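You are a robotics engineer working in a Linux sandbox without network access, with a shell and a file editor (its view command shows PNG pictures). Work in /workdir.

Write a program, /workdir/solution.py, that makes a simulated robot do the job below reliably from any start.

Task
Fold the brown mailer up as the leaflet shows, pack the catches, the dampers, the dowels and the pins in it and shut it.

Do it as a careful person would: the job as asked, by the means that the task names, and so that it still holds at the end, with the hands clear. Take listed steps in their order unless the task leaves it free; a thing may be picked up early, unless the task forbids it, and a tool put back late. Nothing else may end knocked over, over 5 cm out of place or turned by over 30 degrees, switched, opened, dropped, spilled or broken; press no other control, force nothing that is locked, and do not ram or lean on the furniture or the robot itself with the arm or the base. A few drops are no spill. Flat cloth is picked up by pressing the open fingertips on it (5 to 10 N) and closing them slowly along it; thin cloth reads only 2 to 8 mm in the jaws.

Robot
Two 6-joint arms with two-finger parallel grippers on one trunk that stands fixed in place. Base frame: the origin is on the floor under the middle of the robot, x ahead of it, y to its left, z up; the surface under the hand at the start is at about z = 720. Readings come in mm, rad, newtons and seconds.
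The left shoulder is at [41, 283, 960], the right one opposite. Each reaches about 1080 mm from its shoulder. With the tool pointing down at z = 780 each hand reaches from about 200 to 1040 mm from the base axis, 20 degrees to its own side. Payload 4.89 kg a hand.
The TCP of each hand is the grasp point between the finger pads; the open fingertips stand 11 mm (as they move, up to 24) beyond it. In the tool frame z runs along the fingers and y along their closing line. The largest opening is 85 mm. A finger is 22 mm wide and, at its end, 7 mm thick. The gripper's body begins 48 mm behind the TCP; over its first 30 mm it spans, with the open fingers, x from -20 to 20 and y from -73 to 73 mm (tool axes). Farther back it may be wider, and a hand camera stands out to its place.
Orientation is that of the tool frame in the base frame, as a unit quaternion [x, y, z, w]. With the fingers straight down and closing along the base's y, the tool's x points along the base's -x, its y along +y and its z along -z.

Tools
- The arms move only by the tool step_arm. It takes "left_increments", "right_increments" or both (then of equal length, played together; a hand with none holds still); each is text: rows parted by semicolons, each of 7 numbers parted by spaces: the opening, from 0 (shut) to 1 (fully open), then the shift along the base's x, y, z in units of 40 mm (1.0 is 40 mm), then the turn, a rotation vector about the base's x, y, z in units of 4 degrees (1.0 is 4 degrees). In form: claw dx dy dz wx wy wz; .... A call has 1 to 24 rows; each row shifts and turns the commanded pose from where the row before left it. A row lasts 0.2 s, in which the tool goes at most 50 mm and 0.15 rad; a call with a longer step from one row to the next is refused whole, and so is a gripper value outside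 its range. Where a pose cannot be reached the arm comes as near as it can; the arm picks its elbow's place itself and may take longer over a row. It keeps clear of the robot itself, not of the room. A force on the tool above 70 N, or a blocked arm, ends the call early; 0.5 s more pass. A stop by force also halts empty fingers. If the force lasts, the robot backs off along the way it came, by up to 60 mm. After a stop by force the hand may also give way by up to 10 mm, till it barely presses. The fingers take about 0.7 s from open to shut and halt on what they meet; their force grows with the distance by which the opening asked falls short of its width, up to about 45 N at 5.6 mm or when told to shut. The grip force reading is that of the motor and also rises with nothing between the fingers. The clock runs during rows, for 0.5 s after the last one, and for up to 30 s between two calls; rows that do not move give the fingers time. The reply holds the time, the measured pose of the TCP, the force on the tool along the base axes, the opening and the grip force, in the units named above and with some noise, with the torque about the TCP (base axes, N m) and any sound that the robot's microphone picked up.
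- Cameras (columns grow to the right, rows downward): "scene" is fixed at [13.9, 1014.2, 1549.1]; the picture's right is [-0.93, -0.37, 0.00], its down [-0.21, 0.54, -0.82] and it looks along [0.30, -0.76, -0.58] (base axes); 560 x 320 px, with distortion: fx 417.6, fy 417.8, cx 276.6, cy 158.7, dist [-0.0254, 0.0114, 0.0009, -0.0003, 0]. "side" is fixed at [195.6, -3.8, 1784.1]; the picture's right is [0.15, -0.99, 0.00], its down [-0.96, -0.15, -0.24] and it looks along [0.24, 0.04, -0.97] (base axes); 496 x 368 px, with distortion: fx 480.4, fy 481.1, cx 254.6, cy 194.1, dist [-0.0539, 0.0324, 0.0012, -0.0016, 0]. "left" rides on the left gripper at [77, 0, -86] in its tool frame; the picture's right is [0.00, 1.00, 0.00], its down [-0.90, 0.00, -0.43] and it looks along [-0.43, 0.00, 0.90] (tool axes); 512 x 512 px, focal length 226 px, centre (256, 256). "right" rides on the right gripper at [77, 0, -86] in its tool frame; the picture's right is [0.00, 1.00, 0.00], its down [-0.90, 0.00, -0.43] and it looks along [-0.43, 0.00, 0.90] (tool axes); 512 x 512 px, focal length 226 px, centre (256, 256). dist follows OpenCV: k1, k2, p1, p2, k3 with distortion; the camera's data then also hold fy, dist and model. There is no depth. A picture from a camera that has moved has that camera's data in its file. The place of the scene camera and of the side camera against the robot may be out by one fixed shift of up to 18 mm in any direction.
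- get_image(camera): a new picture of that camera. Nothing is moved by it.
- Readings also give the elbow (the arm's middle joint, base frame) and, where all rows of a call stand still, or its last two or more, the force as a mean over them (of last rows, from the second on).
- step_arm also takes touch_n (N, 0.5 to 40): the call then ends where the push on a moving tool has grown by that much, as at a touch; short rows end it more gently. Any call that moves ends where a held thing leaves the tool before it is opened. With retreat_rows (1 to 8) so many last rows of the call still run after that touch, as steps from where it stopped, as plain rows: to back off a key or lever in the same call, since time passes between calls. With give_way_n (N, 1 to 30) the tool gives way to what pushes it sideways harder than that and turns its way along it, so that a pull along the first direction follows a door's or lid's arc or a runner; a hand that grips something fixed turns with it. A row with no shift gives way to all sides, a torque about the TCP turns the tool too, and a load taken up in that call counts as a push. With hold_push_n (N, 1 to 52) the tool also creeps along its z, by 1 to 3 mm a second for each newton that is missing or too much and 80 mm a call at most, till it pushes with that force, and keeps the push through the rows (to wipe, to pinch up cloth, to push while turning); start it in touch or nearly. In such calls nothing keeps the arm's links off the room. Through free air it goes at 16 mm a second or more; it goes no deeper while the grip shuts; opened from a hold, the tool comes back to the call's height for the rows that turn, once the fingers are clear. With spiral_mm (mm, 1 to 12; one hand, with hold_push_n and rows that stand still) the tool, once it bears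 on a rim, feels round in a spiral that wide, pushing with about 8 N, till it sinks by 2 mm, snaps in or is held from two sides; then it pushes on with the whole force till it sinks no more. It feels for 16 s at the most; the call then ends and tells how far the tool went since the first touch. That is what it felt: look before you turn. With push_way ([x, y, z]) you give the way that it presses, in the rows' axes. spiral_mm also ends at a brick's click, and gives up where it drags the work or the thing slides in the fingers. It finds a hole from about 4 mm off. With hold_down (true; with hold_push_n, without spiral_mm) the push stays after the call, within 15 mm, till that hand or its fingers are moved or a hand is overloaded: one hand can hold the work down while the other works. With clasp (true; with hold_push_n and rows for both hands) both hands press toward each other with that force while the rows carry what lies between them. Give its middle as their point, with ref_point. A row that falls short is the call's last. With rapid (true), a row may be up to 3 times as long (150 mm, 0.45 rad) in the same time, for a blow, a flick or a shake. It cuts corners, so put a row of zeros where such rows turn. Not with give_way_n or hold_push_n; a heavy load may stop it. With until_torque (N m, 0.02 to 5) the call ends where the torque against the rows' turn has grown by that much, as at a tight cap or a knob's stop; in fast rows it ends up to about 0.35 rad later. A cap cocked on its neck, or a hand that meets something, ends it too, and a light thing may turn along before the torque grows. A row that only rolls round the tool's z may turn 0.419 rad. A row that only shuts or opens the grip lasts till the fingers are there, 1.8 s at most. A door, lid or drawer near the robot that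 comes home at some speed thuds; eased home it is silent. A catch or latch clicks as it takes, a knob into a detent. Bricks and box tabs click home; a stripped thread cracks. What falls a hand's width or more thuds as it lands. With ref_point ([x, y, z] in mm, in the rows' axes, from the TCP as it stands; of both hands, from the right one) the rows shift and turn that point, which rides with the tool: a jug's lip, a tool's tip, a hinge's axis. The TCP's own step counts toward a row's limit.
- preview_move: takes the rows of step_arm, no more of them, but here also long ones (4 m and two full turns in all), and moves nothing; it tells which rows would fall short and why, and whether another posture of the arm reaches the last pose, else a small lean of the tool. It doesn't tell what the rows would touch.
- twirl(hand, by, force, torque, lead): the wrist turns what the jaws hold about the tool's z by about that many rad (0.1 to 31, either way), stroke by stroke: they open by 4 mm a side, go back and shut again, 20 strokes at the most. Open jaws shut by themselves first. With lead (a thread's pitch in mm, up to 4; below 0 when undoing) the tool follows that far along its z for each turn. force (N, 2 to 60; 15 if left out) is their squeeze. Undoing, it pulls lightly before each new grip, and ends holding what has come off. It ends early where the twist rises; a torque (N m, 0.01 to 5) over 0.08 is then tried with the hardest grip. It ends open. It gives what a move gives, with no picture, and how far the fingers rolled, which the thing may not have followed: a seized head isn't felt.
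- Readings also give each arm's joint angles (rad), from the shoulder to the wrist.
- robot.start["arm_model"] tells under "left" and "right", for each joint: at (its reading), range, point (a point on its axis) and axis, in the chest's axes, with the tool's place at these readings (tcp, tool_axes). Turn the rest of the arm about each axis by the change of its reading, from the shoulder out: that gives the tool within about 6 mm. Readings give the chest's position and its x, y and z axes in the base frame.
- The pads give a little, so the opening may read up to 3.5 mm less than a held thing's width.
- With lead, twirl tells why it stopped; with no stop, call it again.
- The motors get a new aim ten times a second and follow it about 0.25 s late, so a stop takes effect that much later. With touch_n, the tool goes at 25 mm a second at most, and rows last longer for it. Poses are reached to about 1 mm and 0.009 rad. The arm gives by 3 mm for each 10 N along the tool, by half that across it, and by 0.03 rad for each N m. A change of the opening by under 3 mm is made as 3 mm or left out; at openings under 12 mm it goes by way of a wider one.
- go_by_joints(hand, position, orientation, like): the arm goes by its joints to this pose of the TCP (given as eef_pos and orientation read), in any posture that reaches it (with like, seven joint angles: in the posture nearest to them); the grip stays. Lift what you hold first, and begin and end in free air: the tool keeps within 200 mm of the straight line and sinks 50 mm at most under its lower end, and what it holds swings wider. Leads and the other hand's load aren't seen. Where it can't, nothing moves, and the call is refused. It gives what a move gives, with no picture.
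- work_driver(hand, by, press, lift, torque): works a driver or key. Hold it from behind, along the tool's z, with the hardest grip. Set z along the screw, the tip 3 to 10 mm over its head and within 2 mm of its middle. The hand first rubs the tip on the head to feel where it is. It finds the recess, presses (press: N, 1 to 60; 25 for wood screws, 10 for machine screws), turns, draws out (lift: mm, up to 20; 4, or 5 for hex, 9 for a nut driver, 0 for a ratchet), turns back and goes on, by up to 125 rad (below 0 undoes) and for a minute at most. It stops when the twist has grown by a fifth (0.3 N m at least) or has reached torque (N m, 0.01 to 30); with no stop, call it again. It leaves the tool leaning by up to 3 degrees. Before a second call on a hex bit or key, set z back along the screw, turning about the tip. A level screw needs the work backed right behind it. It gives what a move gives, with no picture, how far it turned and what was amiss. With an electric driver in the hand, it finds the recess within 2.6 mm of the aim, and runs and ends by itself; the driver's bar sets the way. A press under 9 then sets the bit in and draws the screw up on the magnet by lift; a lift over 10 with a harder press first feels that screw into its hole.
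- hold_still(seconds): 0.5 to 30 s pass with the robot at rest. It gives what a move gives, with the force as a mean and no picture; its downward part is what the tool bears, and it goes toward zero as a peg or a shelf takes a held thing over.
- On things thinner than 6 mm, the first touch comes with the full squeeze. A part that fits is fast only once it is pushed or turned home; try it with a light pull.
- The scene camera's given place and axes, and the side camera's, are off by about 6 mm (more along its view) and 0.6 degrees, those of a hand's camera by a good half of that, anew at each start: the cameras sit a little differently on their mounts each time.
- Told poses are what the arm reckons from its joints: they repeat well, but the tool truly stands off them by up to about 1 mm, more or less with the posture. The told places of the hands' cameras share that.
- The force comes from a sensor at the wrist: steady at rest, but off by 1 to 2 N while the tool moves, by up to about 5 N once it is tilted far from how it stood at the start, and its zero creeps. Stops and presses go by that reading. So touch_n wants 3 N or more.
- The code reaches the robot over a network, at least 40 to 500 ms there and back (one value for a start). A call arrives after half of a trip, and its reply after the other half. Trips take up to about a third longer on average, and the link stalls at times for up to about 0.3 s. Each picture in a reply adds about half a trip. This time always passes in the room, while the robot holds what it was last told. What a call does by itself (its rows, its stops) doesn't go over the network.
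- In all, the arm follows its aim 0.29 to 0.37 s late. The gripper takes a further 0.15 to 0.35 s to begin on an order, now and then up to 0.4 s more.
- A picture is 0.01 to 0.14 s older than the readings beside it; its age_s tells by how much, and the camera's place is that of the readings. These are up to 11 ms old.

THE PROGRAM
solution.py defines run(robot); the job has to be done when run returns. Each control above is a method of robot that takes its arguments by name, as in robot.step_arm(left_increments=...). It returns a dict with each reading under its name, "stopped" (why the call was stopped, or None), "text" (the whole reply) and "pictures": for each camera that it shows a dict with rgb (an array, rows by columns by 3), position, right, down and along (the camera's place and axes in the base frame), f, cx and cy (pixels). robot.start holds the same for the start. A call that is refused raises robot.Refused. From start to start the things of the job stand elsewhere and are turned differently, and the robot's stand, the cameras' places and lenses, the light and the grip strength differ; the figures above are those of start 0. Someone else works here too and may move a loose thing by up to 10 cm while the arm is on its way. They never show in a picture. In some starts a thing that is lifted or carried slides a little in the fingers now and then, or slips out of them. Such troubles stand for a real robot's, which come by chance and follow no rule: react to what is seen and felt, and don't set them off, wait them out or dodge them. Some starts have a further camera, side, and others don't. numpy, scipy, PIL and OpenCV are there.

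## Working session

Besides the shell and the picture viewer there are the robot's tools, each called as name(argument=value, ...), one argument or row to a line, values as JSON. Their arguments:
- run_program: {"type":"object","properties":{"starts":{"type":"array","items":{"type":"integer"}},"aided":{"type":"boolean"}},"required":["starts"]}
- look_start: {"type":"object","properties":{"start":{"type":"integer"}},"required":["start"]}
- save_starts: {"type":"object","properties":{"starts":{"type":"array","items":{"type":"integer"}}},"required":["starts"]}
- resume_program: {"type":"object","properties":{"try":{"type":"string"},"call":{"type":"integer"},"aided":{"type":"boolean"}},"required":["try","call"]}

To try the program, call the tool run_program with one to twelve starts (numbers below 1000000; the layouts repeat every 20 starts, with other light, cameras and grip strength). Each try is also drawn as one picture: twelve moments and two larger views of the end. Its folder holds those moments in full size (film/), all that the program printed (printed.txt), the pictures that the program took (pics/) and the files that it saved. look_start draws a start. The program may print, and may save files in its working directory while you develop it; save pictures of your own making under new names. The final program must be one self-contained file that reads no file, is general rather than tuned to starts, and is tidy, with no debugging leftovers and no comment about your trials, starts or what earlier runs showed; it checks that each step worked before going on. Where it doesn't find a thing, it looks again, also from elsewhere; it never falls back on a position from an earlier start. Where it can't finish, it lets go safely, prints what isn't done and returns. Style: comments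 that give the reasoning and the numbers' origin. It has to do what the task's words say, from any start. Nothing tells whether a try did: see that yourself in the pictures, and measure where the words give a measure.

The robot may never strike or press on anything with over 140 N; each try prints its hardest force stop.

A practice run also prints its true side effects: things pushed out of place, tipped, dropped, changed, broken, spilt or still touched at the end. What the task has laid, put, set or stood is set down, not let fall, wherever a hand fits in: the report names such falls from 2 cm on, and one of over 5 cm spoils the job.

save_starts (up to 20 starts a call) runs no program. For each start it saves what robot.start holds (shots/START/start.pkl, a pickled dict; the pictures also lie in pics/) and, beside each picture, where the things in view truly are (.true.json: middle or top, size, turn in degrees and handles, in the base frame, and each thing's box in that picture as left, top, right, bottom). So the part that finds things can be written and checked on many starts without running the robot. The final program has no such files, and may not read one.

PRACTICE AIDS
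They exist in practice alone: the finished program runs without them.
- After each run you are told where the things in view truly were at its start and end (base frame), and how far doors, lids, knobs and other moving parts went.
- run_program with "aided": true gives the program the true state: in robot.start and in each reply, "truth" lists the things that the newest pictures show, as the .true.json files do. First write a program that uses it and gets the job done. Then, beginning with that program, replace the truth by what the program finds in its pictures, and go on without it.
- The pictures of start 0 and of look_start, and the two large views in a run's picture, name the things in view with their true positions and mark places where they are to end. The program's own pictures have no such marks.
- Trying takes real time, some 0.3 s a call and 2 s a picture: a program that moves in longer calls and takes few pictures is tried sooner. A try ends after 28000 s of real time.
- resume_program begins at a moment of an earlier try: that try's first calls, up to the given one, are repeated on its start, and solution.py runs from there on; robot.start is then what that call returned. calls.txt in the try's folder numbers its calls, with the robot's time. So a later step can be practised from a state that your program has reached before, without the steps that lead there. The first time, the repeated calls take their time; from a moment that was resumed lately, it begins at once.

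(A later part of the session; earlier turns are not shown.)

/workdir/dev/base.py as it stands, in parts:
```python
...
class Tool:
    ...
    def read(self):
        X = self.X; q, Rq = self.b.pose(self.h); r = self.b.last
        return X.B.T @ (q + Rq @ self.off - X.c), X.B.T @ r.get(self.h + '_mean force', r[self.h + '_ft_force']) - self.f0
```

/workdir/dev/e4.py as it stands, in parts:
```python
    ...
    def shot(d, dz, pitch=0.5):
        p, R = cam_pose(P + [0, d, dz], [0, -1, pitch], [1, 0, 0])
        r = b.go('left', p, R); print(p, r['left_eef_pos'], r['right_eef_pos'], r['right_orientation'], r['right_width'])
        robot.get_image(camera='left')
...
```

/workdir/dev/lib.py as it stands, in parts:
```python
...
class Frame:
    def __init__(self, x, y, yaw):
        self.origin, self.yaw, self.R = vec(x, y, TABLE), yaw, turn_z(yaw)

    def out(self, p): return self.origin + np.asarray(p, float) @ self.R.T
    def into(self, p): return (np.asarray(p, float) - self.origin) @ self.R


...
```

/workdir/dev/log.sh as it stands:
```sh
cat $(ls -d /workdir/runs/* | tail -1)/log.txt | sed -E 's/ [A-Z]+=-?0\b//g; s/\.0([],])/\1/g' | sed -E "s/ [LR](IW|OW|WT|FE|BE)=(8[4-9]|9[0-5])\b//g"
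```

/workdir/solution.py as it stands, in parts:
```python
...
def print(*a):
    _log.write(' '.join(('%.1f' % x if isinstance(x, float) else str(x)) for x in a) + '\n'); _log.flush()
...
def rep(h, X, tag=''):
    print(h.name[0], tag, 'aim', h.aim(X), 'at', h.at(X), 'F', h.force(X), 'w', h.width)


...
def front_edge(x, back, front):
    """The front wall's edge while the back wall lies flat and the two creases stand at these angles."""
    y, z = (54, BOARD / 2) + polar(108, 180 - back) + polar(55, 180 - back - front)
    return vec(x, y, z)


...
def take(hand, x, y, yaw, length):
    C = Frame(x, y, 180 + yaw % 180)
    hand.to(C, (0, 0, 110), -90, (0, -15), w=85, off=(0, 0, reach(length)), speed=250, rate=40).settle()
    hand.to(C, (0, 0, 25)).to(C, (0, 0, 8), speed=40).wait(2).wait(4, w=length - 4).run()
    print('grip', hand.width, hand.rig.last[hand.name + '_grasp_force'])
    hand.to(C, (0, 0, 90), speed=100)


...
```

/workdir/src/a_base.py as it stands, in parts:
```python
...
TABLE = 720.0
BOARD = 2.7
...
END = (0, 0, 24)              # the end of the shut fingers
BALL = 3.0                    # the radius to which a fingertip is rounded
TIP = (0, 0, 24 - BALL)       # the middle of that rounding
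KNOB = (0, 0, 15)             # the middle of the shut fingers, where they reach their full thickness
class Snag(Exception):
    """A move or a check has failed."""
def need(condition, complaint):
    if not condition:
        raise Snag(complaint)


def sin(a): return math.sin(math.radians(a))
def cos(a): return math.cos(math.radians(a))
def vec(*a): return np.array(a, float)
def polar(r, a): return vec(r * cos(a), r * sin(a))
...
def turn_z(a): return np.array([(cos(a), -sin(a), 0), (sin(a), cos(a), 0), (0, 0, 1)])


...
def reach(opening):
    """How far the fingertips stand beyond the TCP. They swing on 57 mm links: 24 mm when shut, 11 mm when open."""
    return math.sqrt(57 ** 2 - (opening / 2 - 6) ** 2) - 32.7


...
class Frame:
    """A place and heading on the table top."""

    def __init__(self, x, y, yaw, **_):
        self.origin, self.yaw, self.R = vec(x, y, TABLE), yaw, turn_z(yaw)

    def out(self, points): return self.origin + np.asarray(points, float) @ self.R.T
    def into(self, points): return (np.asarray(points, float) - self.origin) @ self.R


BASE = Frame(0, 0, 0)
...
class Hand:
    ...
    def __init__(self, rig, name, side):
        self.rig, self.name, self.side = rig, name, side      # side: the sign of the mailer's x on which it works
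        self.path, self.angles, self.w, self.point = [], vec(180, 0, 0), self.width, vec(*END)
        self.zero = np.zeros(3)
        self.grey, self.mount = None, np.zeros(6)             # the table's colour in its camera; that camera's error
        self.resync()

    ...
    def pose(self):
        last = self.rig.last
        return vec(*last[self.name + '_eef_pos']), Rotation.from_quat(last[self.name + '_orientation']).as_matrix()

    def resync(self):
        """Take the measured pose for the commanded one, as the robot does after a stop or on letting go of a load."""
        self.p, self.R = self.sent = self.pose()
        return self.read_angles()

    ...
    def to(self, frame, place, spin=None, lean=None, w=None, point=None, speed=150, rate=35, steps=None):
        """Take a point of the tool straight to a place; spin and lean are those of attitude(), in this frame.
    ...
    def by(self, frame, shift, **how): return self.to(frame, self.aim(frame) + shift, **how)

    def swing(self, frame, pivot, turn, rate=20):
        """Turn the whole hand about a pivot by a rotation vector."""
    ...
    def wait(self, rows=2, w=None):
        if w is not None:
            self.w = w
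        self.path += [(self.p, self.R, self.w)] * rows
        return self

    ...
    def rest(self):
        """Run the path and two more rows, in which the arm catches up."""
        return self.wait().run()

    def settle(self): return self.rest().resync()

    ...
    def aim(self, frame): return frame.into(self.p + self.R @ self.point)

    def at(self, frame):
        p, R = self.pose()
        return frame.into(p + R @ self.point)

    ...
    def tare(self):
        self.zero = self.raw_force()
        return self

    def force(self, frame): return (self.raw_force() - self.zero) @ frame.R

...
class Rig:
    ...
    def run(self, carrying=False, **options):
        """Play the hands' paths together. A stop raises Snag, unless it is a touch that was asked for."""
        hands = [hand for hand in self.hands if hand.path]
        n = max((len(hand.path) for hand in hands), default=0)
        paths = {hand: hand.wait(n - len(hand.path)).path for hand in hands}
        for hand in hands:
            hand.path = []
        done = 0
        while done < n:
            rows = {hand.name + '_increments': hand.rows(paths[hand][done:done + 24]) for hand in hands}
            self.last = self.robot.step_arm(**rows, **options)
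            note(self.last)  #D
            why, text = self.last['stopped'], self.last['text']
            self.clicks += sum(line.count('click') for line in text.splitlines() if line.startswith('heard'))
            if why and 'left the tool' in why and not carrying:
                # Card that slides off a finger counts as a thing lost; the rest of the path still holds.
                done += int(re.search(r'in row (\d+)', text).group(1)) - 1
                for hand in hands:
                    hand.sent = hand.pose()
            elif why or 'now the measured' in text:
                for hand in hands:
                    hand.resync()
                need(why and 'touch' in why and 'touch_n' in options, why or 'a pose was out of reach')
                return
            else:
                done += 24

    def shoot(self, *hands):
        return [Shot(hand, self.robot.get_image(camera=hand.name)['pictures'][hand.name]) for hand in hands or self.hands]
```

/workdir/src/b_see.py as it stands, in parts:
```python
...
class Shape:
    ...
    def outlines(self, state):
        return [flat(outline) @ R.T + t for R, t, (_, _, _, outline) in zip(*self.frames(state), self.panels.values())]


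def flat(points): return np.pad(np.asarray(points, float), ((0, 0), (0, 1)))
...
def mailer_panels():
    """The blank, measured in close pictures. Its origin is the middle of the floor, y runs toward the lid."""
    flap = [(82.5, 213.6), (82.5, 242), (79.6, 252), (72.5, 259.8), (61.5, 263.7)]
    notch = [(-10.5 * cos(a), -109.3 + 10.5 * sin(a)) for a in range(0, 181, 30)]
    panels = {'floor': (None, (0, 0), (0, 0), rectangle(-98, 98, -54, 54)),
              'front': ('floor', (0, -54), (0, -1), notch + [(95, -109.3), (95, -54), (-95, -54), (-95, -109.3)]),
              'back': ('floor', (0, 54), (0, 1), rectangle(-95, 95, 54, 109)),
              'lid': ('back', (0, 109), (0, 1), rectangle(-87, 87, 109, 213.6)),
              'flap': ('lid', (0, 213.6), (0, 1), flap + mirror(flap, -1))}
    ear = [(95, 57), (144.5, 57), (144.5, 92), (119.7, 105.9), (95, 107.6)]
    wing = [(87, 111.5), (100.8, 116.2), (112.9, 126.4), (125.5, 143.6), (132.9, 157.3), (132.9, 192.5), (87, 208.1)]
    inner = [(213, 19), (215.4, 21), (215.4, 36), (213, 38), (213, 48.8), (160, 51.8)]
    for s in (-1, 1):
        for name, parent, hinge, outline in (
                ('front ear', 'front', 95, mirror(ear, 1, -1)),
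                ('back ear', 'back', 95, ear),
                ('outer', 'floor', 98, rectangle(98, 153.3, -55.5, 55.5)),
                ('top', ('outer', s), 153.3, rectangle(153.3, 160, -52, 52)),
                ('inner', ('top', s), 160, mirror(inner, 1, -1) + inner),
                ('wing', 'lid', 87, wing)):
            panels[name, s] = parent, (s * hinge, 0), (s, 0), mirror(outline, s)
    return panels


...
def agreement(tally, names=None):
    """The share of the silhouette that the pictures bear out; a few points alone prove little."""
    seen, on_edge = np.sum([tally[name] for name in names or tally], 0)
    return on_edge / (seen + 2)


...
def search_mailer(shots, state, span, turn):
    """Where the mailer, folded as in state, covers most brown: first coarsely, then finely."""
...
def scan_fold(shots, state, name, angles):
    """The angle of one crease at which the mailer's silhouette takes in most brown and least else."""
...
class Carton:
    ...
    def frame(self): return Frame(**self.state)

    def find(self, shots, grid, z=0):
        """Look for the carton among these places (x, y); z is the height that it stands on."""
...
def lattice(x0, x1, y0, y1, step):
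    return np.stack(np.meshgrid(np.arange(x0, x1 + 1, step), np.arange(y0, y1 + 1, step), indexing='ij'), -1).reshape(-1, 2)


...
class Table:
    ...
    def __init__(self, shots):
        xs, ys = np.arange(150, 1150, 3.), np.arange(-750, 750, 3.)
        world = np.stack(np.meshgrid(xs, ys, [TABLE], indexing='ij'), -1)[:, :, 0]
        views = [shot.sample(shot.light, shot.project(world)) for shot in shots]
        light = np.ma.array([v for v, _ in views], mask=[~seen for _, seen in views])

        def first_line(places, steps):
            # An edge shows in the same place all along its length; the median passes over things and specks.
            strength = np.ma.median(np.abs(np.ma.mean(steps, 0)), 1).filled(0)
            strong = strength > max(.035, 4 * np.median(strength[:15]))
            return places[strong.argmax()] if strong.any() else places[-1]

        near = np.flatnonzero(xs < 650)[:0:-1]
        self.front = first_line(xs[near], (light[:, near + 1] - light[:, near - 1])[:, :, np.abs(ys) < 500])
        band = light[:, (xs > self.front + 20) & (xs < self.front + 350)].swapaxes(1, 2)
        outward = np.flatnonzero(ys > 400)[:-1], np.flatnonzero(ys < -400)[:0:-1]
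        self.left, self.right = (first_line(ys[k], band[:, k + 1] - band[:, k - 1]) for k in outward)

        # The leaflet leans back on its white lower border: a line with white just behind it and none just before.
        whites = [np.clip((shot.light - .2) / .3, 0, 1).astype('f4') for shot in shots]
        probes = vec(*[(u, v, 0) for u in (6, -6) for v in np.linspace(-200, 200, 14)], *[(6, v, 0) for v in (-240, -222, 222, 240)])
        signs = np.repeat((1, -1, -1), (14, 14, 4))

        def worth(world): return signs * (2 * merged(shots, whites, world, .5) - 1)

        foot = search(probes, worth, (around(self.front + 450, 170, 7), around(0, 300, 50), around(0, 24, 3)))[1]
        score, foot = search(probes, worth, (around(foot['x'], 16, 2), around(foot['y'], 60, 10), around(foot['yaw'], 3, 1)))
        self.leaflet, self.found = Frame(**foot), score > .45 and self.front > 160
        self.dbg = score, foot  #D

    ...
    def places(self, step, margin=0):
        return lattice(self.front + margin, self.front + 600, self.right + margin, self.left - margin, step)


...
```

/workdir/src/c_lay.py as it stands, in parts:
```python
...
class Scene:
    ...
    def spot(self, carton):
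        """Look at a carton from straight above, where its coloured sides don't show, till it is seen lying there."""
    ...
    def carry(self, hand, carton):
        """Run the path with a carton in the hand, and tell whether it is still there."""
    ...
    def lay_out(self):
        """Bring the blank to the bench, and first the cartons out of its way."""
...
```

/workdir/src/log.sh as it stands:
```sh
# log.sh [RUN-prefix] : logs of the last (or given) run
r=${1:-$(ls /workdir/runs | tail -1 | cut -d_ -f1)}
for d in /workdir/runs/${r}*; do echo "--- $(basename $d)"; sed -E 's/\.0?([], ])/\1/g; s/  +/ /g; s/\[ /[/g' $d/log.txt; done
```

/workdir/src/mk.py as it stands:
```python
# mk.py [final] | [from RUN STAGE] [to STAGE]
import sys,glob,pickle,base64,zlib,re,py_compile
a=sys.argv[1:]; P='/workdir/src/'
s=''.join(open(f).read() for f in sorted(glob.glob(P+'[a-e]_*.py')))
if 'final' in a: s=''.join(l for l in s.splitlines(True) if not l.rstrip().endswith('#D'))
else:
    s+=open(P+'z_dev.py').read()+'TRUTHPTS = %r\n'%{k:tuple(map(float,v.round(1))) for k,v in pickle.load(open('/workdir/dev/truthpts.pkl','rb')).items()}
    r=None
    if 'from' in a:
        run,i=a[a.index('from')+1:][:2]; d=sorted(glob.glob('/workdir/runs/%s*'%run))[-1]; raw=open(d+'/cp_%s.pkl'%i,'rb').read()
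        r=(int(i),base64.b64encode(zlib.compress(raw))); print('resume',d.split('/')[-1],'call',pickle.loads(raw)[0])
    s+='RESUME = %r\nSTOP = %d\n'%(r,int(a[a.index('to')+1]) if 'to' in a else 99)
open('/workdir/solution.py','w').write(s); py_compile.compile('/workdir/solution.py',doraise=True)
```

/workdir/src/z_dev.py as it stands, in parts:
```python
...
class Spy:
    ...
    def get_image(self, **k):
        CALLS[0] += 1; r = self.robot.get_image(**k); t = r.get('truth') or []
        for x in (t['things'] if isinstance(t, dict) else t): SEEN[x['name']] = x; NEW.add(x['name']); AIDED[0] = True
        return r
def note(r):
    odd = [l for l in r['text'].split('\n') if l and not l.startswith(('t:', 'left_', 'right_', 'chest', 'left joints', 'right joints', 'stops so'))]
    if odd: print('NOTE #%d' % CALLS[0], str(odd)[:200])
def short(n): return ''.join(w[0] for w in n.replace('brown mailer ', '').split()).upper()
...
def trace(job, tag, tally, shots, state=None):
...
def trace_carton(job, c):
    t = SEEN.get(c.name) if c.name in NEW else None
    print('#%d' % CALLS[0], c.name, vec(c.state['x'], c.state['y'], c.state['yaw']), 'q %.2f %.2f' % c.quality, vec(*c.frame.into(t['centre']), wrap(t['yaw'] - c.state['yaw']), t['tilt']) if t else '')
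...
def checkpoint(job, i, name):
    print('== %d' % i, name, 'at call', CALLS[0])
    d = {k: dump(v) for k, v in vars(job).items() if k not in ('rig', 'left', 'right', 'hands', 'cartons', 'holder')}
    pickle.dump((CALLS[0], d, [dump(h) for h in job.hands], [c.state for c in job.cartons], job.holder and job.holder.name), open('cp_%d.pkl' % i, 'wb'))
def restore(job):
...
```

```bash
cd /workdir; python3 - <<'E'
s=open('src/a_base.py').read()
s=s.replace("need(why and 'touch' in why and 'touch_n' in options, why or 'a pose was out of reach')","need(why and 'touch_n' in options, why or 'a pose was out of reach')")
open('src/a_base.py','w').write(s)
E
cat > src/d_fold.py <<'E'


# ---------------------------------------------------------------- folding, packing and shutting

HINGE = vec(54, BOARD / 2)    # (y, z) of the back wall's crease
LID_HINGE = vec(54, 56.6)     # the lid's crease, once the back wall stands
SKIN = BALL + BOARD / 2       # from the middle of a fingertip to the middle of the board that it touches
GRIP = 25                     # the x at which the front wall is taken: clear of its thumb notch


def front_edge(back, front=0):
    """The front wall's edge while the back wall lies flat and the two creases stand at these angles."""
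    return vec(GRIP, *(HINGE + polar(108, 180 - back) + polar(55, 180 - back - front)))


class Job(Scene):
    """The steps of the leaflet. Each is written for the right side, and mirrored by the hand's side s."""

    def angle(self, *name): return self.state.get(name if name[1:] else name[0], 0)
    def locked(self, s): return self.angle('inner', s) == 90

    def look(self, folded=()):
        """Find the mailer anew with the free hands. folded gives the angles expected of creases that have been worked."""
        hands = [hand for hand in self.hands if hand is not self.holder]
        for hand in hands:
            # The camera then stands over the mailer's middle line, and sees past the ears of both walls.
            hand.to(self.box, (hand.side * 200, 77, 190), -90, (hand.side * 30, 0), 0, END).wait()
        self.rig.run()
        shots = self.rig.shoot(*hands)
        cards = [shot.card for shot in shots]
        state = expected = {**self.state, **dict(folded)}
        slack = {**PLACE, **{name: 4 for name in MAILER.panels if name != 'floor' and state.get(name) != 90}}
        for _ in range(2):
            state = fit(MAILER, state, slack, shots, cards, (12, 6))[0]
            for name in dict(folded):
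                state[name] = scan_fold(shots, state, name, range(0, 126, 5))
            state, tally = fit(MAILER, state, slack, shots, cards, (7, 4, 3))
            trace(self, 'look', tally, shots, state)  #D
            if agreement(tally) > .6:
                self.state = state
                return
            state = search_mailer(shots, expected, 140, 50)
        raise Snag('the mailer is not where and as it should be')

    def press(self, hand, place, spin, lean, newtons):
        """Bear down on a place with the shut fingers. The arm gives by 1 mm for 3 N along the tool, or 6 N across."""
        box, place = self.box, vec(*place)
        hand.to(box, place + (0, 0, 20), spin, lean, 0, TIP).wait(3).run().tare()
        hand.to(box, place + (0, 0, 9), speed=25).to(box, place + (0, 0, 2), speed=6).rest()
        for _ in range(5):
            x, y, z = hand.force(box)
            if abs(z - newtons) < 3 and math.hypot(x, y) < 2.5:
                break
            hand.by(box, (x / 6, y / 6, (z - newtons) / 3) if z > 2 else (0, 0, -4), speed=6).rest()
        rep(hand, box, 'press')  #D
        need(hand.force(box)[2] > newtons / 2 and hand.at(box)[2] > place[2] - 2, 'found nothing to press on')

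    def pinched(self, hand, what):
        rep(hand, self.box, what)  #D
        need(BOARD - 1.2 < hand.width < 2 * BOARD - .5, 'did not get hold of the ' + what)

    # ------------------------------------------------------------ the back and front walls

    def lift_front(self):
        """Nothing gets under flat board. So one hand pins the back wall, and a pad of the other lifts the front edge
        by friction, far enough to leave the crease between them bent."""
        box, hand, w = self.box, self.right, 60
        self.left.to(box, (GRIP - 10, 72, 80), 180, (-30, 0), 0, TIP)
        hand.to(box, (GRIP, -117, 80), 0, (0, -4), w, (0, w / 2 + BALL, reach(w) - BALL)).run()
        self.press(self.left, (GRIP - 10, 72, BOARD), 180, (-30, 0), 20)
        hand.to(box, (GRIP, -117, 9)).wait(3).run().tare()
        hand.to(box, (GRIP, -117, 1.8), speed=5).rest()
        z = hand.at(box)[2] - 1
        rep(hand, box, 'table')  #D
        for y in np.arange(-114, -102, .7):
            if hand.to(box, (GRIP, y, z), speed=5).rest().force(box)[1] < -7:
                break
        rep(hand, box, 'edge')  #D
        # The push grows to about 14 N as the crease stiffens, and the pad leans back to stay under the edge.
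        for back in np.interp(np.arange(1, 31), range(0, 31, 6), (0, 2, 6, 12, 18, 25)):
            inward = y + 109 + np.interp(back, (2, 20), (0, 5))
            place = front_edge(back, min(.45 * back, 9)) + (0, *polar(inward, -1.2 * back)) + (0, 0, z - .5)
            hand.to(box, place, lean=(0, -np.interp(back, (.5, 6), (4, 34))), speed=12, rate=15)
        hand.rest()
        rep(hand, box, 'lifted')  #D
        need(hand.force(box)[1] < -4, 'the front edge slipped off the finger')
        hand.to(box, (GRIP, -130, 30), speed=40)

    def fold_back(self):
        """Fold the back wall's crease upside down: wall and lid stay on the table, and the floor is turned over them."""
        if self.angle('back') > 50:
            return
        self.lay_out()
        self.lift_front()
        box, hand, w = self.box, self.right, 50
        hand.to(box, (GRIP, -122, 14), 0, (0, -34), w, (0, w / 2, reach(w) - 12), 60)
        for back in range(4, 56, 3):
            hand.to(box, front_edge(back, 3), speed=50)
        # The fingers go 63 mm in, past the front wall onto the floor, so that the front crease is held flat.
        hand.to(box, front_edge(55), lean=(0, -35), point=(0, (w - BOARD) / 2, 24 - 63), speed=40)
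        hand.to(box, front_edge(55), w=14, point=(0, (14 - BOARD) / 2, 24 - 63), steps=4).wait()
        hand.to(box, front_edge(55), w=0, point=(0, 0, 24 - 63), steps=2).wait(4).run()
        self.pinched(hand, 'floor')
        self.left.by(box, (0, 0, 12), speed=30).by(box, (-80, 40, 40)).to(box, (-300, 0, 200), -90, (0, 0)).run()
        # 135 degrees is as far as it goes, for the ears then meet the sides. The hand needs room from the leaflet for that.
        hand.to(box, (GRIP, 54, 1), lean=(0, 0), point=(0, 0, 124)).to(box, (GRIP, -20, 1), speed=60)
        hand.to(box, (GRIP, -20, .5), lean=(0, 45), rate=25).rest()
        self.pinched(hand, 'floor')
        hand.to(box, (GRIP, -20, 1.5), lean=(0, 0)).to(box, (GRIP, 54, 1.5), speed=60)
        # Take hold of the front wall alone, and lay the floor down by it: the back wall and the lid rise.
        hand.wait(3, 16).settle().to(box, (GRIP, 54, 109.5), point=(0, 0, 44), speed=60).wait(5, 0).run()
        self.pinched(hand, 'front wall')
        for back in range(85, -1, -5):
            lean = 0, np.interp(back, (0, 50, 90), (-10, -40, 0))
            hand.to(box, (GRIP, *(HINGE + polar(108, 180 - back))), lean=lean, speed=60)
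        stand = self.stand
        hand.to(stand, (GRIP, -54, 2), 0, (0, 0), speed=60).to(stand, (GRIP, -54, .5), lean=(0, 45), rate=25).wait()
        hand.to(stand, (GRIP, -54, .5), lean=(0, 0)).rest()
        self.pinched(hand, 'front wall')
        self.holder = hand
        self.state.update(x=stand.origin[0], y=stand.origin[1], yaw=stand.yaw, front=90)
        self.look({'back': 65})
        need(self.angle('back') > 50, 'the back wall does not stand')

    def hold_front(self, hand):
        """Hold the mailer by its front wall, upright and pressed lightly on the table."""
        if self.holder is hand:
            return
        if self.holder:
            self.let_go()
        box, s = self.box, hand.side
        hand.to(box, (s * 35, -62, 95), -90 + 90 * s, (s * 15, 0), 44, END).settle()
        hand.to(box, (s * 35, -59, 22), speed=60).to(box, (s * 35, -54, 22), w=0, steps=5).wait()
        hand.by(box, (0, 0, -.7)).rest()
        self.pinched(hand, 'front wall')
        self.holder, self.state['front'] = hand, 90

    def let_go(self):
        hand, self.holder = self.holder, None
        hand.point = vec(*END)
        hand.wait(4, 36).settle().by(self.box, (hand.side * 15, -5, 80)).to(self.box, (hand.side * 220, -20, 200), -90, (0, 0)).run()
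        self.look({'front': 75})

    # ------------------------------------------------------------ the ears and the sides

    def fold_ears(self, hand):
        """Wipe both ears of one side round to 150 degrees with the shut fingers."""
        s = hand.side
        for t, name in ((-1, 'front ear'), (1, 'back ear')):
            if self.angle(name, s) < 55:
                self.hold_front(hand.other)
                box = self.box
                hand.to(box, (s * 210, t * 90, 70), -90, (s * 40, 0), 0, KNOB).settle().to(box, (s * 133, t * 88, 24))
                for a in range(-10, 151, 10):
                    u, v = polar(34, a) + polar(14, a - 90)
                    hand.to(box, (s * (95 + u), t * (54 - v), 24), speed=40)
                hand.wait().to(box, (s * 72, t * 8, 30), speed=80).to(box, (s * 100, t * 8, 85), speed=100)
                hand.to(box, (s * 200, t * 8, 85))
        self.look({('front ear', s): 80, ('back ear', s): 80})
        need(min(self.angle('front ear', s), self.angle('back ear', s)) >= 55, 'an ear is not folded in')

    def raise_side(self, hand):
        """The holder rocks the mailer to let a finger under a side, which then is pushed up."""
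        s, holder = hand.side, hand.other
        if self.angle('outer', s) > 25:
            return
        self.hold_front(holder)
        box, far_edge, crease = self.box, (-s * 98, 0, 0), (0, -54, BOARD / 2)
        hand.to(box, (s * 245, 0, 50), -90, (s * 45, 0), 0, KNOB).settle().to(box, (s * 235, 0, 14), speed=60).run()
        # An ear that overhangs the side would block it, so the front wall is tilted out meanwhile.
        holder.swing(box, crease, (10, 0, 0)).swing(box, far_edge, (0, -s * 7, 0)).rest()
        hand.to(box, (s * 198, 0, 16), speed=60).run()
        holder.wait().swing(box, far_edge, (0, s * 7, 0), rate=10)
        for a in range(15, 96, 5):
            x, z = (98, BOARD / 2) + polar(92, a) + polar(11.3, a - 90)
            hand.to(box, (s * x, 0, z), speed=50)
        hand.wait().to(box, (s * 200, 0, 110), speed=80).run()
        holder.swing(box, crease, (-10, 0, 0))
        self.look({('outer', s): 40})
        need(self.angle('outer', s) > 25, 'a side wall has not risen')

    def hold_lid(self, hand):
        """Take the sagging lid by its flap and bring it upright, and the back wall with it."""
        box, s, x = self.box, hand.side, hand.side * 50
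        y, z = box.into(MAILER.outlines(self.state)[list(MAILER.panels).index('flap')][4])[1:] - HINGE
        sag = math.degrees(math.atan2(z, y))
        print('sag', sag)  #D

        def on_lid(r, a): return (x, *(HINGE + polar(r, a)))

        hand.to(box, (s * 200, 60, 260), -90 + 90 * s, (0, 10), 60, END).to(box, on_lid(235, sag), lean=(0, 15)).settle()
        hand.to(box, on_lid(180, sag), speed=80).to(box, on_lid(175, 75), speed=60)
        hand.to(box, on_lid(150, 75), w=30, steps=4).to(box, on_lid(150, 75), w=0, steps=4).wait(3)
        hand.swing(box, (0, *HINGE), (15, 0, 0)).by(box, (0, 0, -1.5)).rest()
        self.pinched(hand, 'lid')

    def span(self, hand, inner, outer, steps):
        """Put the ends of the two pads at these places."""
        s, jaw = hand.side, vec(*outer) - inner
        w, skew = np.linalg.norm(jaw), math.degrees(math.atan2(-jaw[1], jaw[0]))
        lean = polar(math.degrees(math.asin(-jaw[2] / w)), -skew) * (s, 1)
        return hand.to(self.box, (inner + jaw / 2) * (s, 1, 1), -90 - s * skew, lean, w, (0, 0, reach(w)), steps=steps)

    def roll_side(self, hand, lid_hand=None):
        """One finger pushes the side up and its inner wall over the ears; the other then backs the outer wall.

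        The ears pass under the wall's top only if the front and the back wall both are upright. On the first side
        the other hand has to hold the back, so the jaws stand skew and the outer pad pushes the front corner home."""
        s, box = hand.side, self.box
        y, jaw = (-16, vec(47, -56, -21)) if lid_hand else (-10, vec(56, 0, -16))
        inner, w = vec(228, y, 110), np.linalg.norm(jaw)
        hand.to(box, (inner + jaw / 2) * (s, 1, 1), -90 - s * (50 if lid_hand else 0), w=w, point=(0, 0, reach(w)))
        self.span(hand, inner, inner + jaw, 12).settle()
        self.span(hand, vec(228, y, 40), (228, y, 40) + jaw, 4)
        for a in range(30, 91, 4):
            x, z = (98, BOARD / 2) + polar(114, a) + (np.interp(a, (30, 90), (14, 19)), np.interp(a, (30, 90), (-18, -26)))
            self.span(hand, vec(x, y, z), (x, y, z) + jaw, 3 if a == 30 else 1)
        for a in range(95, 171, 5):
            x, z = ((95, 56.6) + polar(np.interp(a, (90, 170), (33, 37)), a)
                    + polar(np.interp(a, (90, 135, 170), (19, 13, 5)), a - 90))
            inner = vec(x, y, z)
            self.span(hand, inner, inner + jaw, 1)
        hand.wait()
        if lid_hand:
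            self.span(hand, inner, (94, -58, 45), 6).rest()
            lid_hand.swing(box, (0, *HINGE), (6, 0, 0)).rest()
            self.span(hand, vec(60, -17, 42), (94, -58, 40), 6).rest()
            rep(hand, box, 'deeper')  #D
            # The outer pad, 22 mm wide, rolls round the corner till the jaws are square to the wall.
            for skew, along, z in ((50, -5, 32), (40, 1, 30), (30, 7, 30), (15, 13, 30), (0, 19, 30)):
                out = polar(1, -skew)
                outer = (99.35, -55) + polar(along, 90 - skew) - (.5 + max(0, along - 11) * sin(skew) / cos(skew)) * out
                inner = outer - out * (outer[0] + 11 * sin(skew) - 74) / cos(skew)
                self.span(hand, vec(*inner, z), (*outer, z), 4)
            y = -36
        else:
            self.span(hand, inner, (99, y, 49), 5).wait(4)
            self.span(hand, vec(64, y, 42), (99, y, 40), 6).rest()
            rep(hand, box, 'deeper')  #D
            self.span(hand, vec(74, y, 30), (99, y, 30), 4)
        # The tabs drag on the floor for the last 20 degrees, so the inner wall is pushed home by its lower edge.
        for inner, outer, z, steps in ((65, 100, 12, 5), (65, 100, 6, 3), (80, 99.5, 6, 6), (91.5, 98, 6, 6)):
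            self.span(hand, vec(inner, y, z), (outer, y, z), steps).wait(2 * (z == 6))
        hand.wait(5, 0).run()
        rep(hand, box, 'clamp')  #D
        need(7 < hand.width < 12.5, 'the inner wall has not come down')

    def press_top(self, hand):
        """Press on a rolled wall with about 20 N, till both of its tabs click into their slots."""
        box, x = self.box, hand.side * 94
        hand.to(box, (x, -10, 72), -90, (0, -8), 0, END).wait(3).settle().tare().to(box, (x, -10, 61), speed=20)
        hand.to(box, (x, -10, 51), speed=5).rest()
        rep(hand, box, 'top')  #D
        hand.by(box, (0, 0, 40), speed=60).run()

    def lock_side(self, hand):
        s, other = hand.side, hand.other
        if self.locked(s):
            return
        clicks = self.rig.clicks
        if self.locked(-s):
            self.hold_front(other)
            self.roll_side(hand)
        else:
            if self.holder is other:
                self.let_go()
            self.hold_lid(other)
            if self.holder:
                hand.point, self.holder = vec(*END), None
                hand.wait(4, 36).settle().by(self.box, (s * 15, -5, 80)).to(self.box, (s * 260, -20, 200), -90, (0, 0)).run()
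            self.roll_side(hand, other)
            other.wait(4, 40).settle().by(self.box, (0, 0, 75)).to(self.box, (-s * 120, -62, 230), lean=(-s * 15, 0))
            self.hold_front(other)
        hand.point = vec(*END)
        hand.wait(6, 14).wait(2, 24).settle().by(self.box, (0, 0, 66))
        self.press_top(hand)
        hand.to(self.box, (s * 200, -10, 130))
        need(self.rig.clicks >= clicks + 2, 'the tabs have not clicked home')
        self.state.update({(name, s): 90 for name in ('outer', 'top', 'inner', 'front ear', 'back ear')})
        self.look({'back': 88})

    # ------------------------------------------------------------ the cartons

    def pack(self, carton):
        """The cartons lie in one layer, two by two. Open fingers don't fit between them and the walls, so each is let go
        with the fingertips just over its neighbours, 8 mm above the floor."""
        if carton.name in self.packed:
            return
        if self.holder:
            self.let_go()
        hand = self.spot(carton)
        need(self.take(hand, carton, 15), 'did not get hold of the ' + carton.name)
        box, (x, y) = self.box, carton.slot
        hand.by(box, (0, 0, 54), speed=100)
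        u, v, _ = hand.aim(box)
        if v > -20:
            # Round the lid and its wings.
            u = math.copysign(max(abs(u), 240), u)
            hand.to(box, (u, v, 90)).to(box, (u, -30, 90), -90, (0, -15))
        need(self.carry(hand.to(box, (x, -20, 90), -90, (0, -15)), carton), 'lost the ' + carton.name)
        hand.to(box, (x, y - 8, 85)).to(box, (x, y, 60), speed=60).to(box, (x, y, 19.5), speed=40)
        need(self.carry(hand, carton), 'lost the ' + carton.name)
        rep(hand, box, 'put')  #D
        hand.wait(4, carton.length + 4).settle().by(box, (0, -20, 80))
        hand.to(box, (0, -70, 130), -90, (0, 0), 85, END).settle()
        inside = box.out(flat(lattice(-70, 70, -40, 40, 4)))[:, :2]
        need(carton.find(self.rig.shoot(hand), inside, BOARD), 'the %s are not in the mailer' % carton.name)
        trace_carton(self, carton); print(box.into(carton.frame.origin)[:2] - carton.slot)  #D
        self.packed.add(carton.name)
        hand.to(box, (hand.side * 200, -30, 190))

    # ------------------------------------------------------------ the lid

    def fold_wing(self, hand, gap):
        """The front finger wipes the wing round, and the jaws then clamp it back against the lid, to this gap."""
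        box, s, w, z = self.box, hand.side, 40, 112
        hand.to(box, (s * 200, 100, 190), -90 + 90 * s, (s * 55, 0), w, (0, 0, reach(w))).settle().to(box, (s * 120, 95, z))
        for a in range(-10, 101, 10):
            x, y = (87, 54 + w / 2 + BALL) + polar(30, -a) + polar(10, 90 - a)
            hand.to(box, (s * x, y, z), speed=40)
        hand.wait().to(box, (s * 58, 49, z), speed=40).wait().to(box, (s * 58, 42.5, z), w=26, steps=3).wait()
        hand.to(box, (s * 58, 54 + BOARD / 2 - max(gap, BOARD) / 2, z), w=gap, steps=5).wait(4).run()
        rep(hand, box, 'wing')  #D

    def fold_lid(self):
        """The wings are folded to stand square. The flap gets less: its spring against the front wall keeps the lid shut."""
        left, right = self.hands
        self.look()
        box = self.box
        left.to(box, (-120, 40, 260), 180, (-15, 0), 50, END).to(box, (-40, 54, 250)).settle()
        left.to(box, (-10, 54, 148), speed=80).wait(6, 0).by(box, (0, 0, -1.5)).rest()
        self.pinched(left, 'lid')
        self.fold_wing(right, 0)
        left.wait(4, 40).settle().by(box, (-25, 0, 95)).run()
        right.by(box, (0, 0, -1.5))
        left.to(box, (0, 85, 250), 180, (-15, 0), 0, TIP).settle().to(box, (0, 70, 197), speed=80)
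        for a in range(0, 113, 8):
            left.to(box, (0, *((54, 161.2) + polar(36, 90 + a) + polar(SKIN, a))), speed=30)
        left.wait().to(box, (0, 10, 240), speed=80).to(box, (-200, 60, 250))
        self.fold_wing(left, 10)
        for hand in self.hands:
            hand.wait(4, 24)
        self.rig.run()
        for hand in self.hands:
            hand.wait()
        self.rig.run()
        for hand in self.hands:
            hand.resync().by(box, (hand.side * 82, 0, 57), speed=80)
        self.look({('wing', -1): 95, ('wing', 1): 100, 'flap': 60})

    def straddle(self, hand, lid, flap, steps):
        """Fingertips on the lid and on the flap, 30 mm to either side of their crease; lid is its slope."""
        crease = LID_HINGE + polar(104.6, 180 - lid)
        a = crease + polar(30, -lid) + polar(SKIN, 90 - lid)
        b = crease + polar(30, 180 - lid + flap) + polar(SKIN, 90 - lid + flap)
        w = np.linalg.norm(a - b) - 2 * BALL
        return hand.to(self.box, (0, *(a + b) / 2), None, (0, lid - flap / 2), w, (0, 0, reach(w) - BALL), steps=steps)

    def shut(self):
        """One hand holds the mailer down. The other lowers the lid, bending the flap so that it enters behind the wall."""
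        box, hand = self.box, self.left
        self.right.to(box, (200, -30, 150), -90, (40, 0), 0, TIP)
        self.press(self.right, (96, -30, 58), -90, (40, 0), 13)
        hand.to(box, (-100, 46, 250), 180, (0, 0), 50, (0, 0, reach(50))).to(box, (0, 46, 215), lean=(0, 20)).settle()
        hand.to(box, (0, 46, 185), speed=60)
        self.straddle(hand, 90, 70, 6).wait()
        self.straddle(hand, 85, 95, 6).wait()
        for lid in range(81, 21, -4):
            self.straddle(hand, lid, np.interp(lid, (40, 81), (110, 97)), 1 if lid > 40 else 2)
        self.straddle(hand, 22, 108, 2).rest()
        rep(hand, box, 'in')  #D

        def on_lid(lid): return (0, *(LID_HINGE + polar(74.6, 180 - lid) + polar(SKIN, 90 - lid)))

        # From here the finger on the lid pushes alone.
        hand.to(box, on_lid(21), lean=(0, 0), point=(0, hand.w / 2 + BALL, reach(hand.w) - BALL), speed=30, rate=25)
        print(hand.at(box))  #D
        for lid in range(18, -1, -3):
            hand.to(box, on_lid(lid), speed=20)
        hand.wait().by(box, (0, 0, -2.5), speed=5).rest()
        rep(hand, box, 'shut')  #D
        hand.by(box, (0, 0, 60), speed=40).run()
        self.right.by(box, (0, 0, 10), speed=30).by(box, (60, 0, 60))
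        self.state.update({('wing', -1): 90, ('wing', 1): 90, 'flap': 90, 'back': 90, 'front': 90})
        self.look({'lid': 89})
        need(self.angle('lid') > 84, 'the lid does not stay shut')

    def recover(self):
        """Let go of whatever is held, and draw both hands straight up."""
        self.holder = None
        for hand in self.hands:
            hand.path, hand.point = [], vec(*END)
            hand.resync().wait(5, min(hand.width + 16, 85) if hand.width > 1 else 0).settle()
            hand.by(BASE, (0, 0, max(0, 250 - hand.aim(BASE)[2])), speed=80).run()
E
cat > src/e_main.py <<'E'


def run(robot):
    robot = Spy(robot)  #D
    job = Job(robot)
    left, right = job.hands
    steps = [('finding the things', job.survey), ('laying the blank ready', job.lay_out), ('the back and front walls', job.fold_back),
             ('the left ears', lambda: job.fold_ears(left)), ('the right ears', lambda: job.fold_ears(right)),
             ('raising the right side', lambda: job.raise_side(right)), ('raising the left side', lambda: job.raise_side(left)),
             ('locking the right side', lambda: job.lock_side(right)), ('locking the left side', lambda: job.lock_side(left)),
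             *[('packing the ' + carton.name, lambda carton=carton: job.pack(carton)) for carton in job.cartons],
             ('the wings and the flap', job.fold_lid), ('shutting the lid', job.shut)]
    first = restore(job)  #D
    for k, (name, step) in enumerate(steps):
        if k < first: continue  #D
        checkpoint(job, k, name)  #D
        if k >= STOP: return  #D
        try:
            step()
        except (Snag, robot.Refused) as snag:
            print('Not done: %s (%s).' % (', '.join(name for name, _ in steps[k:][:1]), snag))
            job.rig.shoot(); robot.get_image(camera='scene')  #D
            return
        except Exception: print(traceback.format_exc()[-700:]); return  #D
    print('The mailer is folded, packed and shut.')
E
python3 src/mk.py to 2; wc solution.py
```

```text
 1390 10032 76651 solution.py
```

run_program(
  starts=[15],
  aided=true,
)

```text
start 15: the program ran to its end; ended at 18 s after 10 calls; force stops 0; side effects: none; picture: runs/044_start15/film.png
truly, at the start (base frame, mm): brown mailer middle [435.0, 15.0, 721.0], turned -97.0 degrees; catches middle [494.0, 334.0, 729.0], turned -6.0 degrees; brown mailer inside top [439.0, 14.0, 723.0], turned -97.0 degrees; dampers middle [599.0, 290.0, 729.0], turned 107.0 degrees; dowels middle [502.0, -266.0, 729.0], turned 2.0 degrees; pins middle [390.0, -317.0, 729.0], turned -91.0 degrees; brown mailer right lid wing middle [583.0, -111.0, 721.0], turned to 0.0 degrees (shut 90.0, open 0.0); brown mailer right back ear middle [500.0, -113.0, 721.0], turned to 0.0 degrees (shut 90.0, open 0.0); brown mailer tuck flap middle [671.0, -14.0, 721.0], turned to -0.0 degrees (shut 90.0, open 0.0); mailer leaflet middle [822.0, 32.0, 853.0], turned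 -80.0 degrees; brown mailer lid middle [595.0, -5.0, 721.0], turned to -0.0 degrees (shut 90.0, open 0.0); brown mailer right inner wall middle [412.0, -171.0, 721.0], turned to 0.0 degrees (shut 90.0, open 0.0); brown mailer left lid wing middle [609.0, 101.0, 721.0], turned to 0.0 degrees (shut 90.0, open 0.0); brown mailer right wall top middle [416.0, -141.0, 721.0], turned to 0.0 degrees (shut 90.0, open 0.0); brown mailer back wall middle [516.0, 5.0, 721.0], turned to -0.0 degrees (shut 90.0, open 0.0); brown mailer right outer wall middle [420.0, -111.0, 721.0], turned to -0.0 degrees (shut 90.0, open 0.0)
truly, at the end (base frame, mm): brown mailer middle [435.0, 15.0, 721.0], turned -97.0 degrees; catches middle [494.0, 334.0, 729.0], turned -6.0 degrees; brown mailer inside top [439.0, 14.0, 723.0], turned -97.0 degrees; dampers middle [599.0, 290.0, 729.0], turned 107.0 degrees; dowels middle [502.0, -266.0, 729.0], turned 2.0 degrees; pins middle [390.0, -317.0, 729.0], turned -91.0 degrees; brown mailer left lid wing middle [609.0, 101.0, 721.0], turned to 0.0 degrees (shut 90.0, open 0.0); brown mailer right lid wing middle [583.0, -111.0, 721.0], turned to 0.0 degrees (shut 90.0, open 0.0); mailer leaflet middle [822.0, 32.0, 853.0], turned -80.0 degrees; brown mailer left back ear middle [529.0, 123.0, 721.0], turned to 0.0 degrees (shut 90.0, open 0.0); brown mailer right back ear middle [500.0, -113.0, 721.0], turned to 0.0 degrees (shut 90.0, open 0.0); brown mailer left inner wall middle [457.0, 200.0, 721.0], turned to 0.0 degrees (shut 90.0, open 0.0); brown mailer left wall top middle [454.0, 170.0, 721.0], turned to 0.0 degrees (shut 90.0, open 0.0); brown mailer left outer wall middle [450.0, 140.0, 721.0], turned to -0.0 degrees (shut 90.0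, open 0.0); brown mailer tuck flap middle [671.0, -14.0, 721.0], turned to -0.0 degrees (shut 90.0, open 0.0); brown mailer lid middle [595.0, -5.0, 721.0], turned to -0.0 degrees (shut 90.0, open 0.0)
truly, parts that move: brown mailer right lid wing turns from 90 (shut) to 0 (open) degrees: 0 at the start, 0 to 0 on the way, 0 at the end; brown mailer right back ear turns from 90 (shut) to 0 (open) degrees: 0 at the start, 0 to 0 on the way, 0 at the end; brown mailer tuck flap turns from 90 (shut) to 0 (open) degrees: -0 at the start, -0 to -0 on the way, -0 at the end; brown mailer lid turns from 90 (shut) to 0 (open) degrees: -0 at the start, -0 to -0 on the way, -0 at the end; brown mailer right inner wall turns from 90 (shut) to 0 (open) degrees: 0 at the start, 0 to 0 on the way, 0 at the end; brown mailer left lid wing turns from 90 (shut) to 0 (open) degrees: 0 at the start, 0 to 0 on the way, 0 at the end; brown mailer right wall top turns from 90 (shut) to 0 (open) degrees: 0 at the start, 0 to 0 on the way, 0 at the end; brown mailer back wall turns from 90 (shut) to 0 (open) degrees: -0 at the start, -0 to -0 on the way, -0 at the end
```

```bash
cd /workdir; sh src/log.sh; cat runs/044*/printed.txt | tail -5; wc -l src/*.py
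```

```text
--- 044_start15
== 0 finding the things at call 0
Traceback (most recent call last):
 File "solution.py", line 1312, in run
 step()
 ~~~~^^
 File "solution.py", line 665, in survey
 missing += ['mailer'] * (agreement(tally) < .7) + ['leaflet'] * (not self.table.found)
 ~~~~~~~~~~~^~~~~~~~~~~~~~~~~~~~~~~~~
TypeError: can't multiply sequence by non-int of type 'numpy.bool'

  235 src/a_base.py
  383 src/b_see.py
  281 src/c_lay.py
  394 src/d_fold.py
   25 src/e_main.py
   13 src/mk.py
   69 src/z_dev.py
 1400 total
```

```bash
cd /workdir; python3 - <<'E'
s=open('src/b_see.py').read()
s=s.replace("    return on_edge / (seen + 2)","    return float(on_edge / (seen + 2))")
s=s.replace("self.leaflet, self.found = Frame(**foot), score > .45 and self.front > 160","self.leaflet, self.found = Frame(**foot), bool(score > .45 and self.front > 160)")
open('src/b_see.py','w').write(s)
E
python3 src/mk.py
```

```text
(no output)
```

run_program(
  starts=[15],
  aided=true,
)

```text
start 15: the program ran to its end; ended at 206 s after 80 calls; force stops 0; side effects: wr box front is still touched; picture: runs/045_start15/film.png
truly, at the start (base frame, mm): brown mailer middle [435.0, 15.0, 721.0], turned -97.0 degrees; catches middle [494.0, 334.0, 729.0], turned -6.0 degrees; brown mailer inside top [439.0, 14.0, 723.0], turned -97.0 degrees; dampers middle [599.0, 290.0, 729.0], turned 107.0 degrees; dowels middle [502.0, -266.0, 729.0], turned 2.0 degrees; pins middle [390.0, -317.0, 729.0], turned -91.0 degrees; brown mailer right lid wing middle [583.0, -111.0, 721.0], turned to 0.0 degrees (shut 90.0, open 0.0); brown mailer right back ear middle [500.0, -113.0, 721.0], turned to 0.0 degrees (shut 90.0, open 0.0); brown mailer tuck flap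 middle [671.0, -14.0, 721.0], turned to -0.0 degrees (shut 90.0, open 0.0); mailer leaflet middle [822.0, 32.0, 853.0], turned -80.0 degrees; brown mailer lid middle [595.0, -5.0, 721.0], turned to -0.0 degrees (shut 90.0, open 0.0); brown mailer right inner wall middle [412.0, -171.0, 721.0], turned to 0.0 degrees (shut 90.0, open 0.0); brown mailer left lid wing middle [609.0, 101.0, 721.0], turned to 0.0 degrees (shut 90.0, open 0.0); brown mailer right wall top middle [416.0, -141.0, 721.0], turned to 0.0 degrees (shut 90.0, open 0.0); brown mailer back wall middle [516.0, 5.0, 721.0], turned to -0.0 degrees (shut 90.0, open 0.0); brown mailer right outer wall middle [420.0, -111.0, 721.0], turned to -0.0 degrees (shut 90.0, open 0.0)
truly, at the end (base frame, mm): brown mailer middle [437.0, -3.0, 721.0], turned -90.0 degrees; catches middle [517.0, 396.0, 729.0], turned -90.0 degrees; brown mailer inside top [441.0, -3.0, 723.0], turned -90.0 degrees; dampers middle [599.0, 290.0, 729.0], turned 107.0 degrees; dowels middle [557.0, -324.0, 729.0], turned 90.0 degrees; pins middle [480.0, -424.0, 729.0], turned -90.0 degrees; brown mailer front wall middle [383.0, -3.0, 749.0], turned to 89.9 degrees (shut 90.0, open 0.0); brown mailer right front ear middle [382.0, -121.0, 748.0], turned to -0.5 degrees (shut 90.0, open 0.0); brown mailer right outer wall middle [437.0, -129.0, 722.0], turned to 0.1 degrees (shut 90.0, open 0.0); brown mailer back wall middle [507.0, -4.0, 744.0], turned to 55.7 degrees (shut 90.0, open 0.0); brown mailer left front ear middle [384.0, 116.0, 748.0], turned to -0.4 degrees (shut 90.0, open 0.0); brown mailer right wall top middle [436.0, -160.0, 722.0], turned to 0.3 degrees (shut 90.0, open 0.0); brown mailer right back ear middle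 [505.0, -122.0, 743.0], turned to 0.0 degrees (shut 90.0, open 0.0); brown mailer left outer wall middle [438.0, 123.0, 722.0], turned to 0.0 degrees (shut 90.0, open 0.0); brown mailer left lid wing middle [553.0, 103.0, 811.0], turned to 0.1 degrees (shut 90.0, open 0.0); brown mailer lid middle [552.0, -4.0, 810.0], turned to -0.4 degrees (shut 90.0, open 0.0)
truly, parts that move: brown mailer right lid wing turns from 90 (shut) to 0 (open) degrees: 0 at the start, 0 to 0.3 on the way, 0.3 at the end; brown mailer right back ear turns from 90 (shut) to 0 (open) degrees: 0 at the start, -0.1 to 0.1 on the way, 0 at the end; brown mailer tuck flap turns from 90 (shut) to 0 (open) degrees: -0 at the start, -0 to -0 on the way, 0 at the end; brown mailer lid turns from 90 (shut) to 0 (open) degrees: -0 at the start, -0.4 to 0.8 on the way, -0.4 at the end; brown mailer right inner wall turns from 90 (shut) to 0 (open) degrees: 0 at the start, 0 to 0 on the way, -0 at the end; brown mailer left lid wing turns from 90 (shut) to 0 (open) degrees: 0 at the start, 0 to 0.1 on the way, 0.1 at the end; brown mailer right wall top turns from 90 (shut) to 0 (open) degrees: 0 at the start, 0 to 0.3 on the way, 0.3 at the end; brown mailer back wall turns from 90 (shut) to 0 (open) degrees: -0 at the start, -0 to 134.8 on the way, 55.7 at the end
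```

```bash
cd /workdir; sh src/log.sh
```

```text
--- 045_start15
== 0 finding the things at call 0
#10 survey [435.3 14.5 -97.1] ag 1.00 [-0.1 0.6 -0.2] 
[0.3 -2.2 6.1 0.3 -0.2 0.3] [-0.8 1 -5.9 -0.1 -0.5 0.1] 303 558 -639 [727 20 10] []
bench 437 0 18.7
== 1 laying the blank ready at call 10
#13 catches [493.7 334.6 -6.4] q 0.90 0.94 [0.3 -0.6 9 0.4 0 ]
park catches [493.7 334.6] [518 396] 0
grip catches 66.1 21.2
#22 pins [388.5 -317.5 -90.7] q 0.90 0.92 [-0.5 1.5 9 -0.3 0 ]
park pins [388.5 -317.5] [478 -424] 0
grip pins 51.9 21.6
NOTE #28 ["stopped in row 8 (right hand): the force on the tool changed by as much as was asked; the commanded pose now lies on the row's line, as far along as the tool got"]
#31 dowels [501.9 -266.9 1.6] q 0.88 0.93 [0.2 0.9 9 0.4 0 ]
park dowels [501.9 -266.9] [558 -324] 0
grip dowels 55.7 12.4
NOTE #37 ["stopped in row 7 (right hand): the force on the tool changed by as much as was asked; the commanded pose now lies on the row's line, as far along as the tool got"]
#41 review [435 13.8 -97.1] ag 0.99 [0.7 0.5 -0.2] 
stroke (-1, 1) 4 [437 0 -90]
#44 cage [434.6 16.1 -97.1] ag 0.79 [-1.5 -0.3 -0.3] 
table [0.4 -0.1]
#49 review [436.7 3.8 -91.9] ag 0.98 [1.1 0.7 -0.2] 
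== 2 the back and front walls at call 49
l press off [-0.5 1.2 7.5] F [-0.5 -0.4 19.4] w 0.0
r table off [0.4 -0.8 0.9] F [-0.6 0.2 2.4] w 60.3
r edge off [0.3 -3.2 0.4] F [-0.8 -7.1 3 ] w 62.1
r lifted off [0.5 -6.1 0.6] F [1.4 -14 4.5] w 63.2
r floor off [-0.5 -0.3 -0.8] F [0.3 -1.5 0.8] w 2.9
r floor off [-0.8 -1.4 1.1] F [0.8 2.6 3.5] w 2.9
r front wall off [0.1 -0.2 0 ] F [-0.2 -0.1 -0.3] w 2.9
r front wall off [0.1 0.2 1.9] F [-0.3 -0.5 5.5] w 2.9
Traceback (most recent call last):
 File "solution.py", line 1312, in run
 step()
 ~~~~^^
 File "solution.py", line 1021, in fold_back
 self.look({'back': 65})
 ~~~~~~~~~^^^^^^^^^^^^^^
 File "solution.py", line 937, in look
 trace(self, 'look', tally, shots, state) #D
 ~~~~~^^^^^^^^^^^^^^^^^^^^^^^^^^^^^^^^^^^
 File "solution.py", line 1353, in trace
 err = t and vec(*Frame(*t).into(Frame(**q).origin)[:2], wrap(q['yaw'] - t[2]))
 ~~~~~^^^^^
TypeError: keywords must be strings
```

```bash
cd /workdir; python3 - <<'E'
import re,glob
s=open('src/a_base.py').read()
s=s.replace("""    def __init__(self, x, y, yaw, **_):
        self.origin, self.yaw, self.R = vec(x, y, TABLE), yaw, turn_z(yaw)
""","""    def __init__(self, x, y, yaw):
        self.origin, self.yaw, self.R = vec(x, y, TABLE), yaw, turn_z(yaw)

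    @classmethod
    def of(cls, state): return cls(state['x'], state['y'], state['yaw'])
""")
open('src/a_base.py','w').write(s)
for f in glob.glob('src/[b-z]_*.py'):
    s=open(f).read(); s=re.sub(r"Frame\(\*\*([\w.]+)\)",r"Frame.of(\1)",s); open(f,'w').write(s)
s=open('src/z_dev.py').read()
s=s.replace("str(odd)[:200]","re.sub(r'; the commanded pose.*?(\"|\\')', '', str(odd)).replace('the force on the tool changed by as much as was asked', 'touch').replace('stopped in row ', 'r')[:160]")
open('src/z_dev.py','w').write(s)
E
python3 src/mk.py from 045 2
```

```text
resume 045_start15 call 49
```

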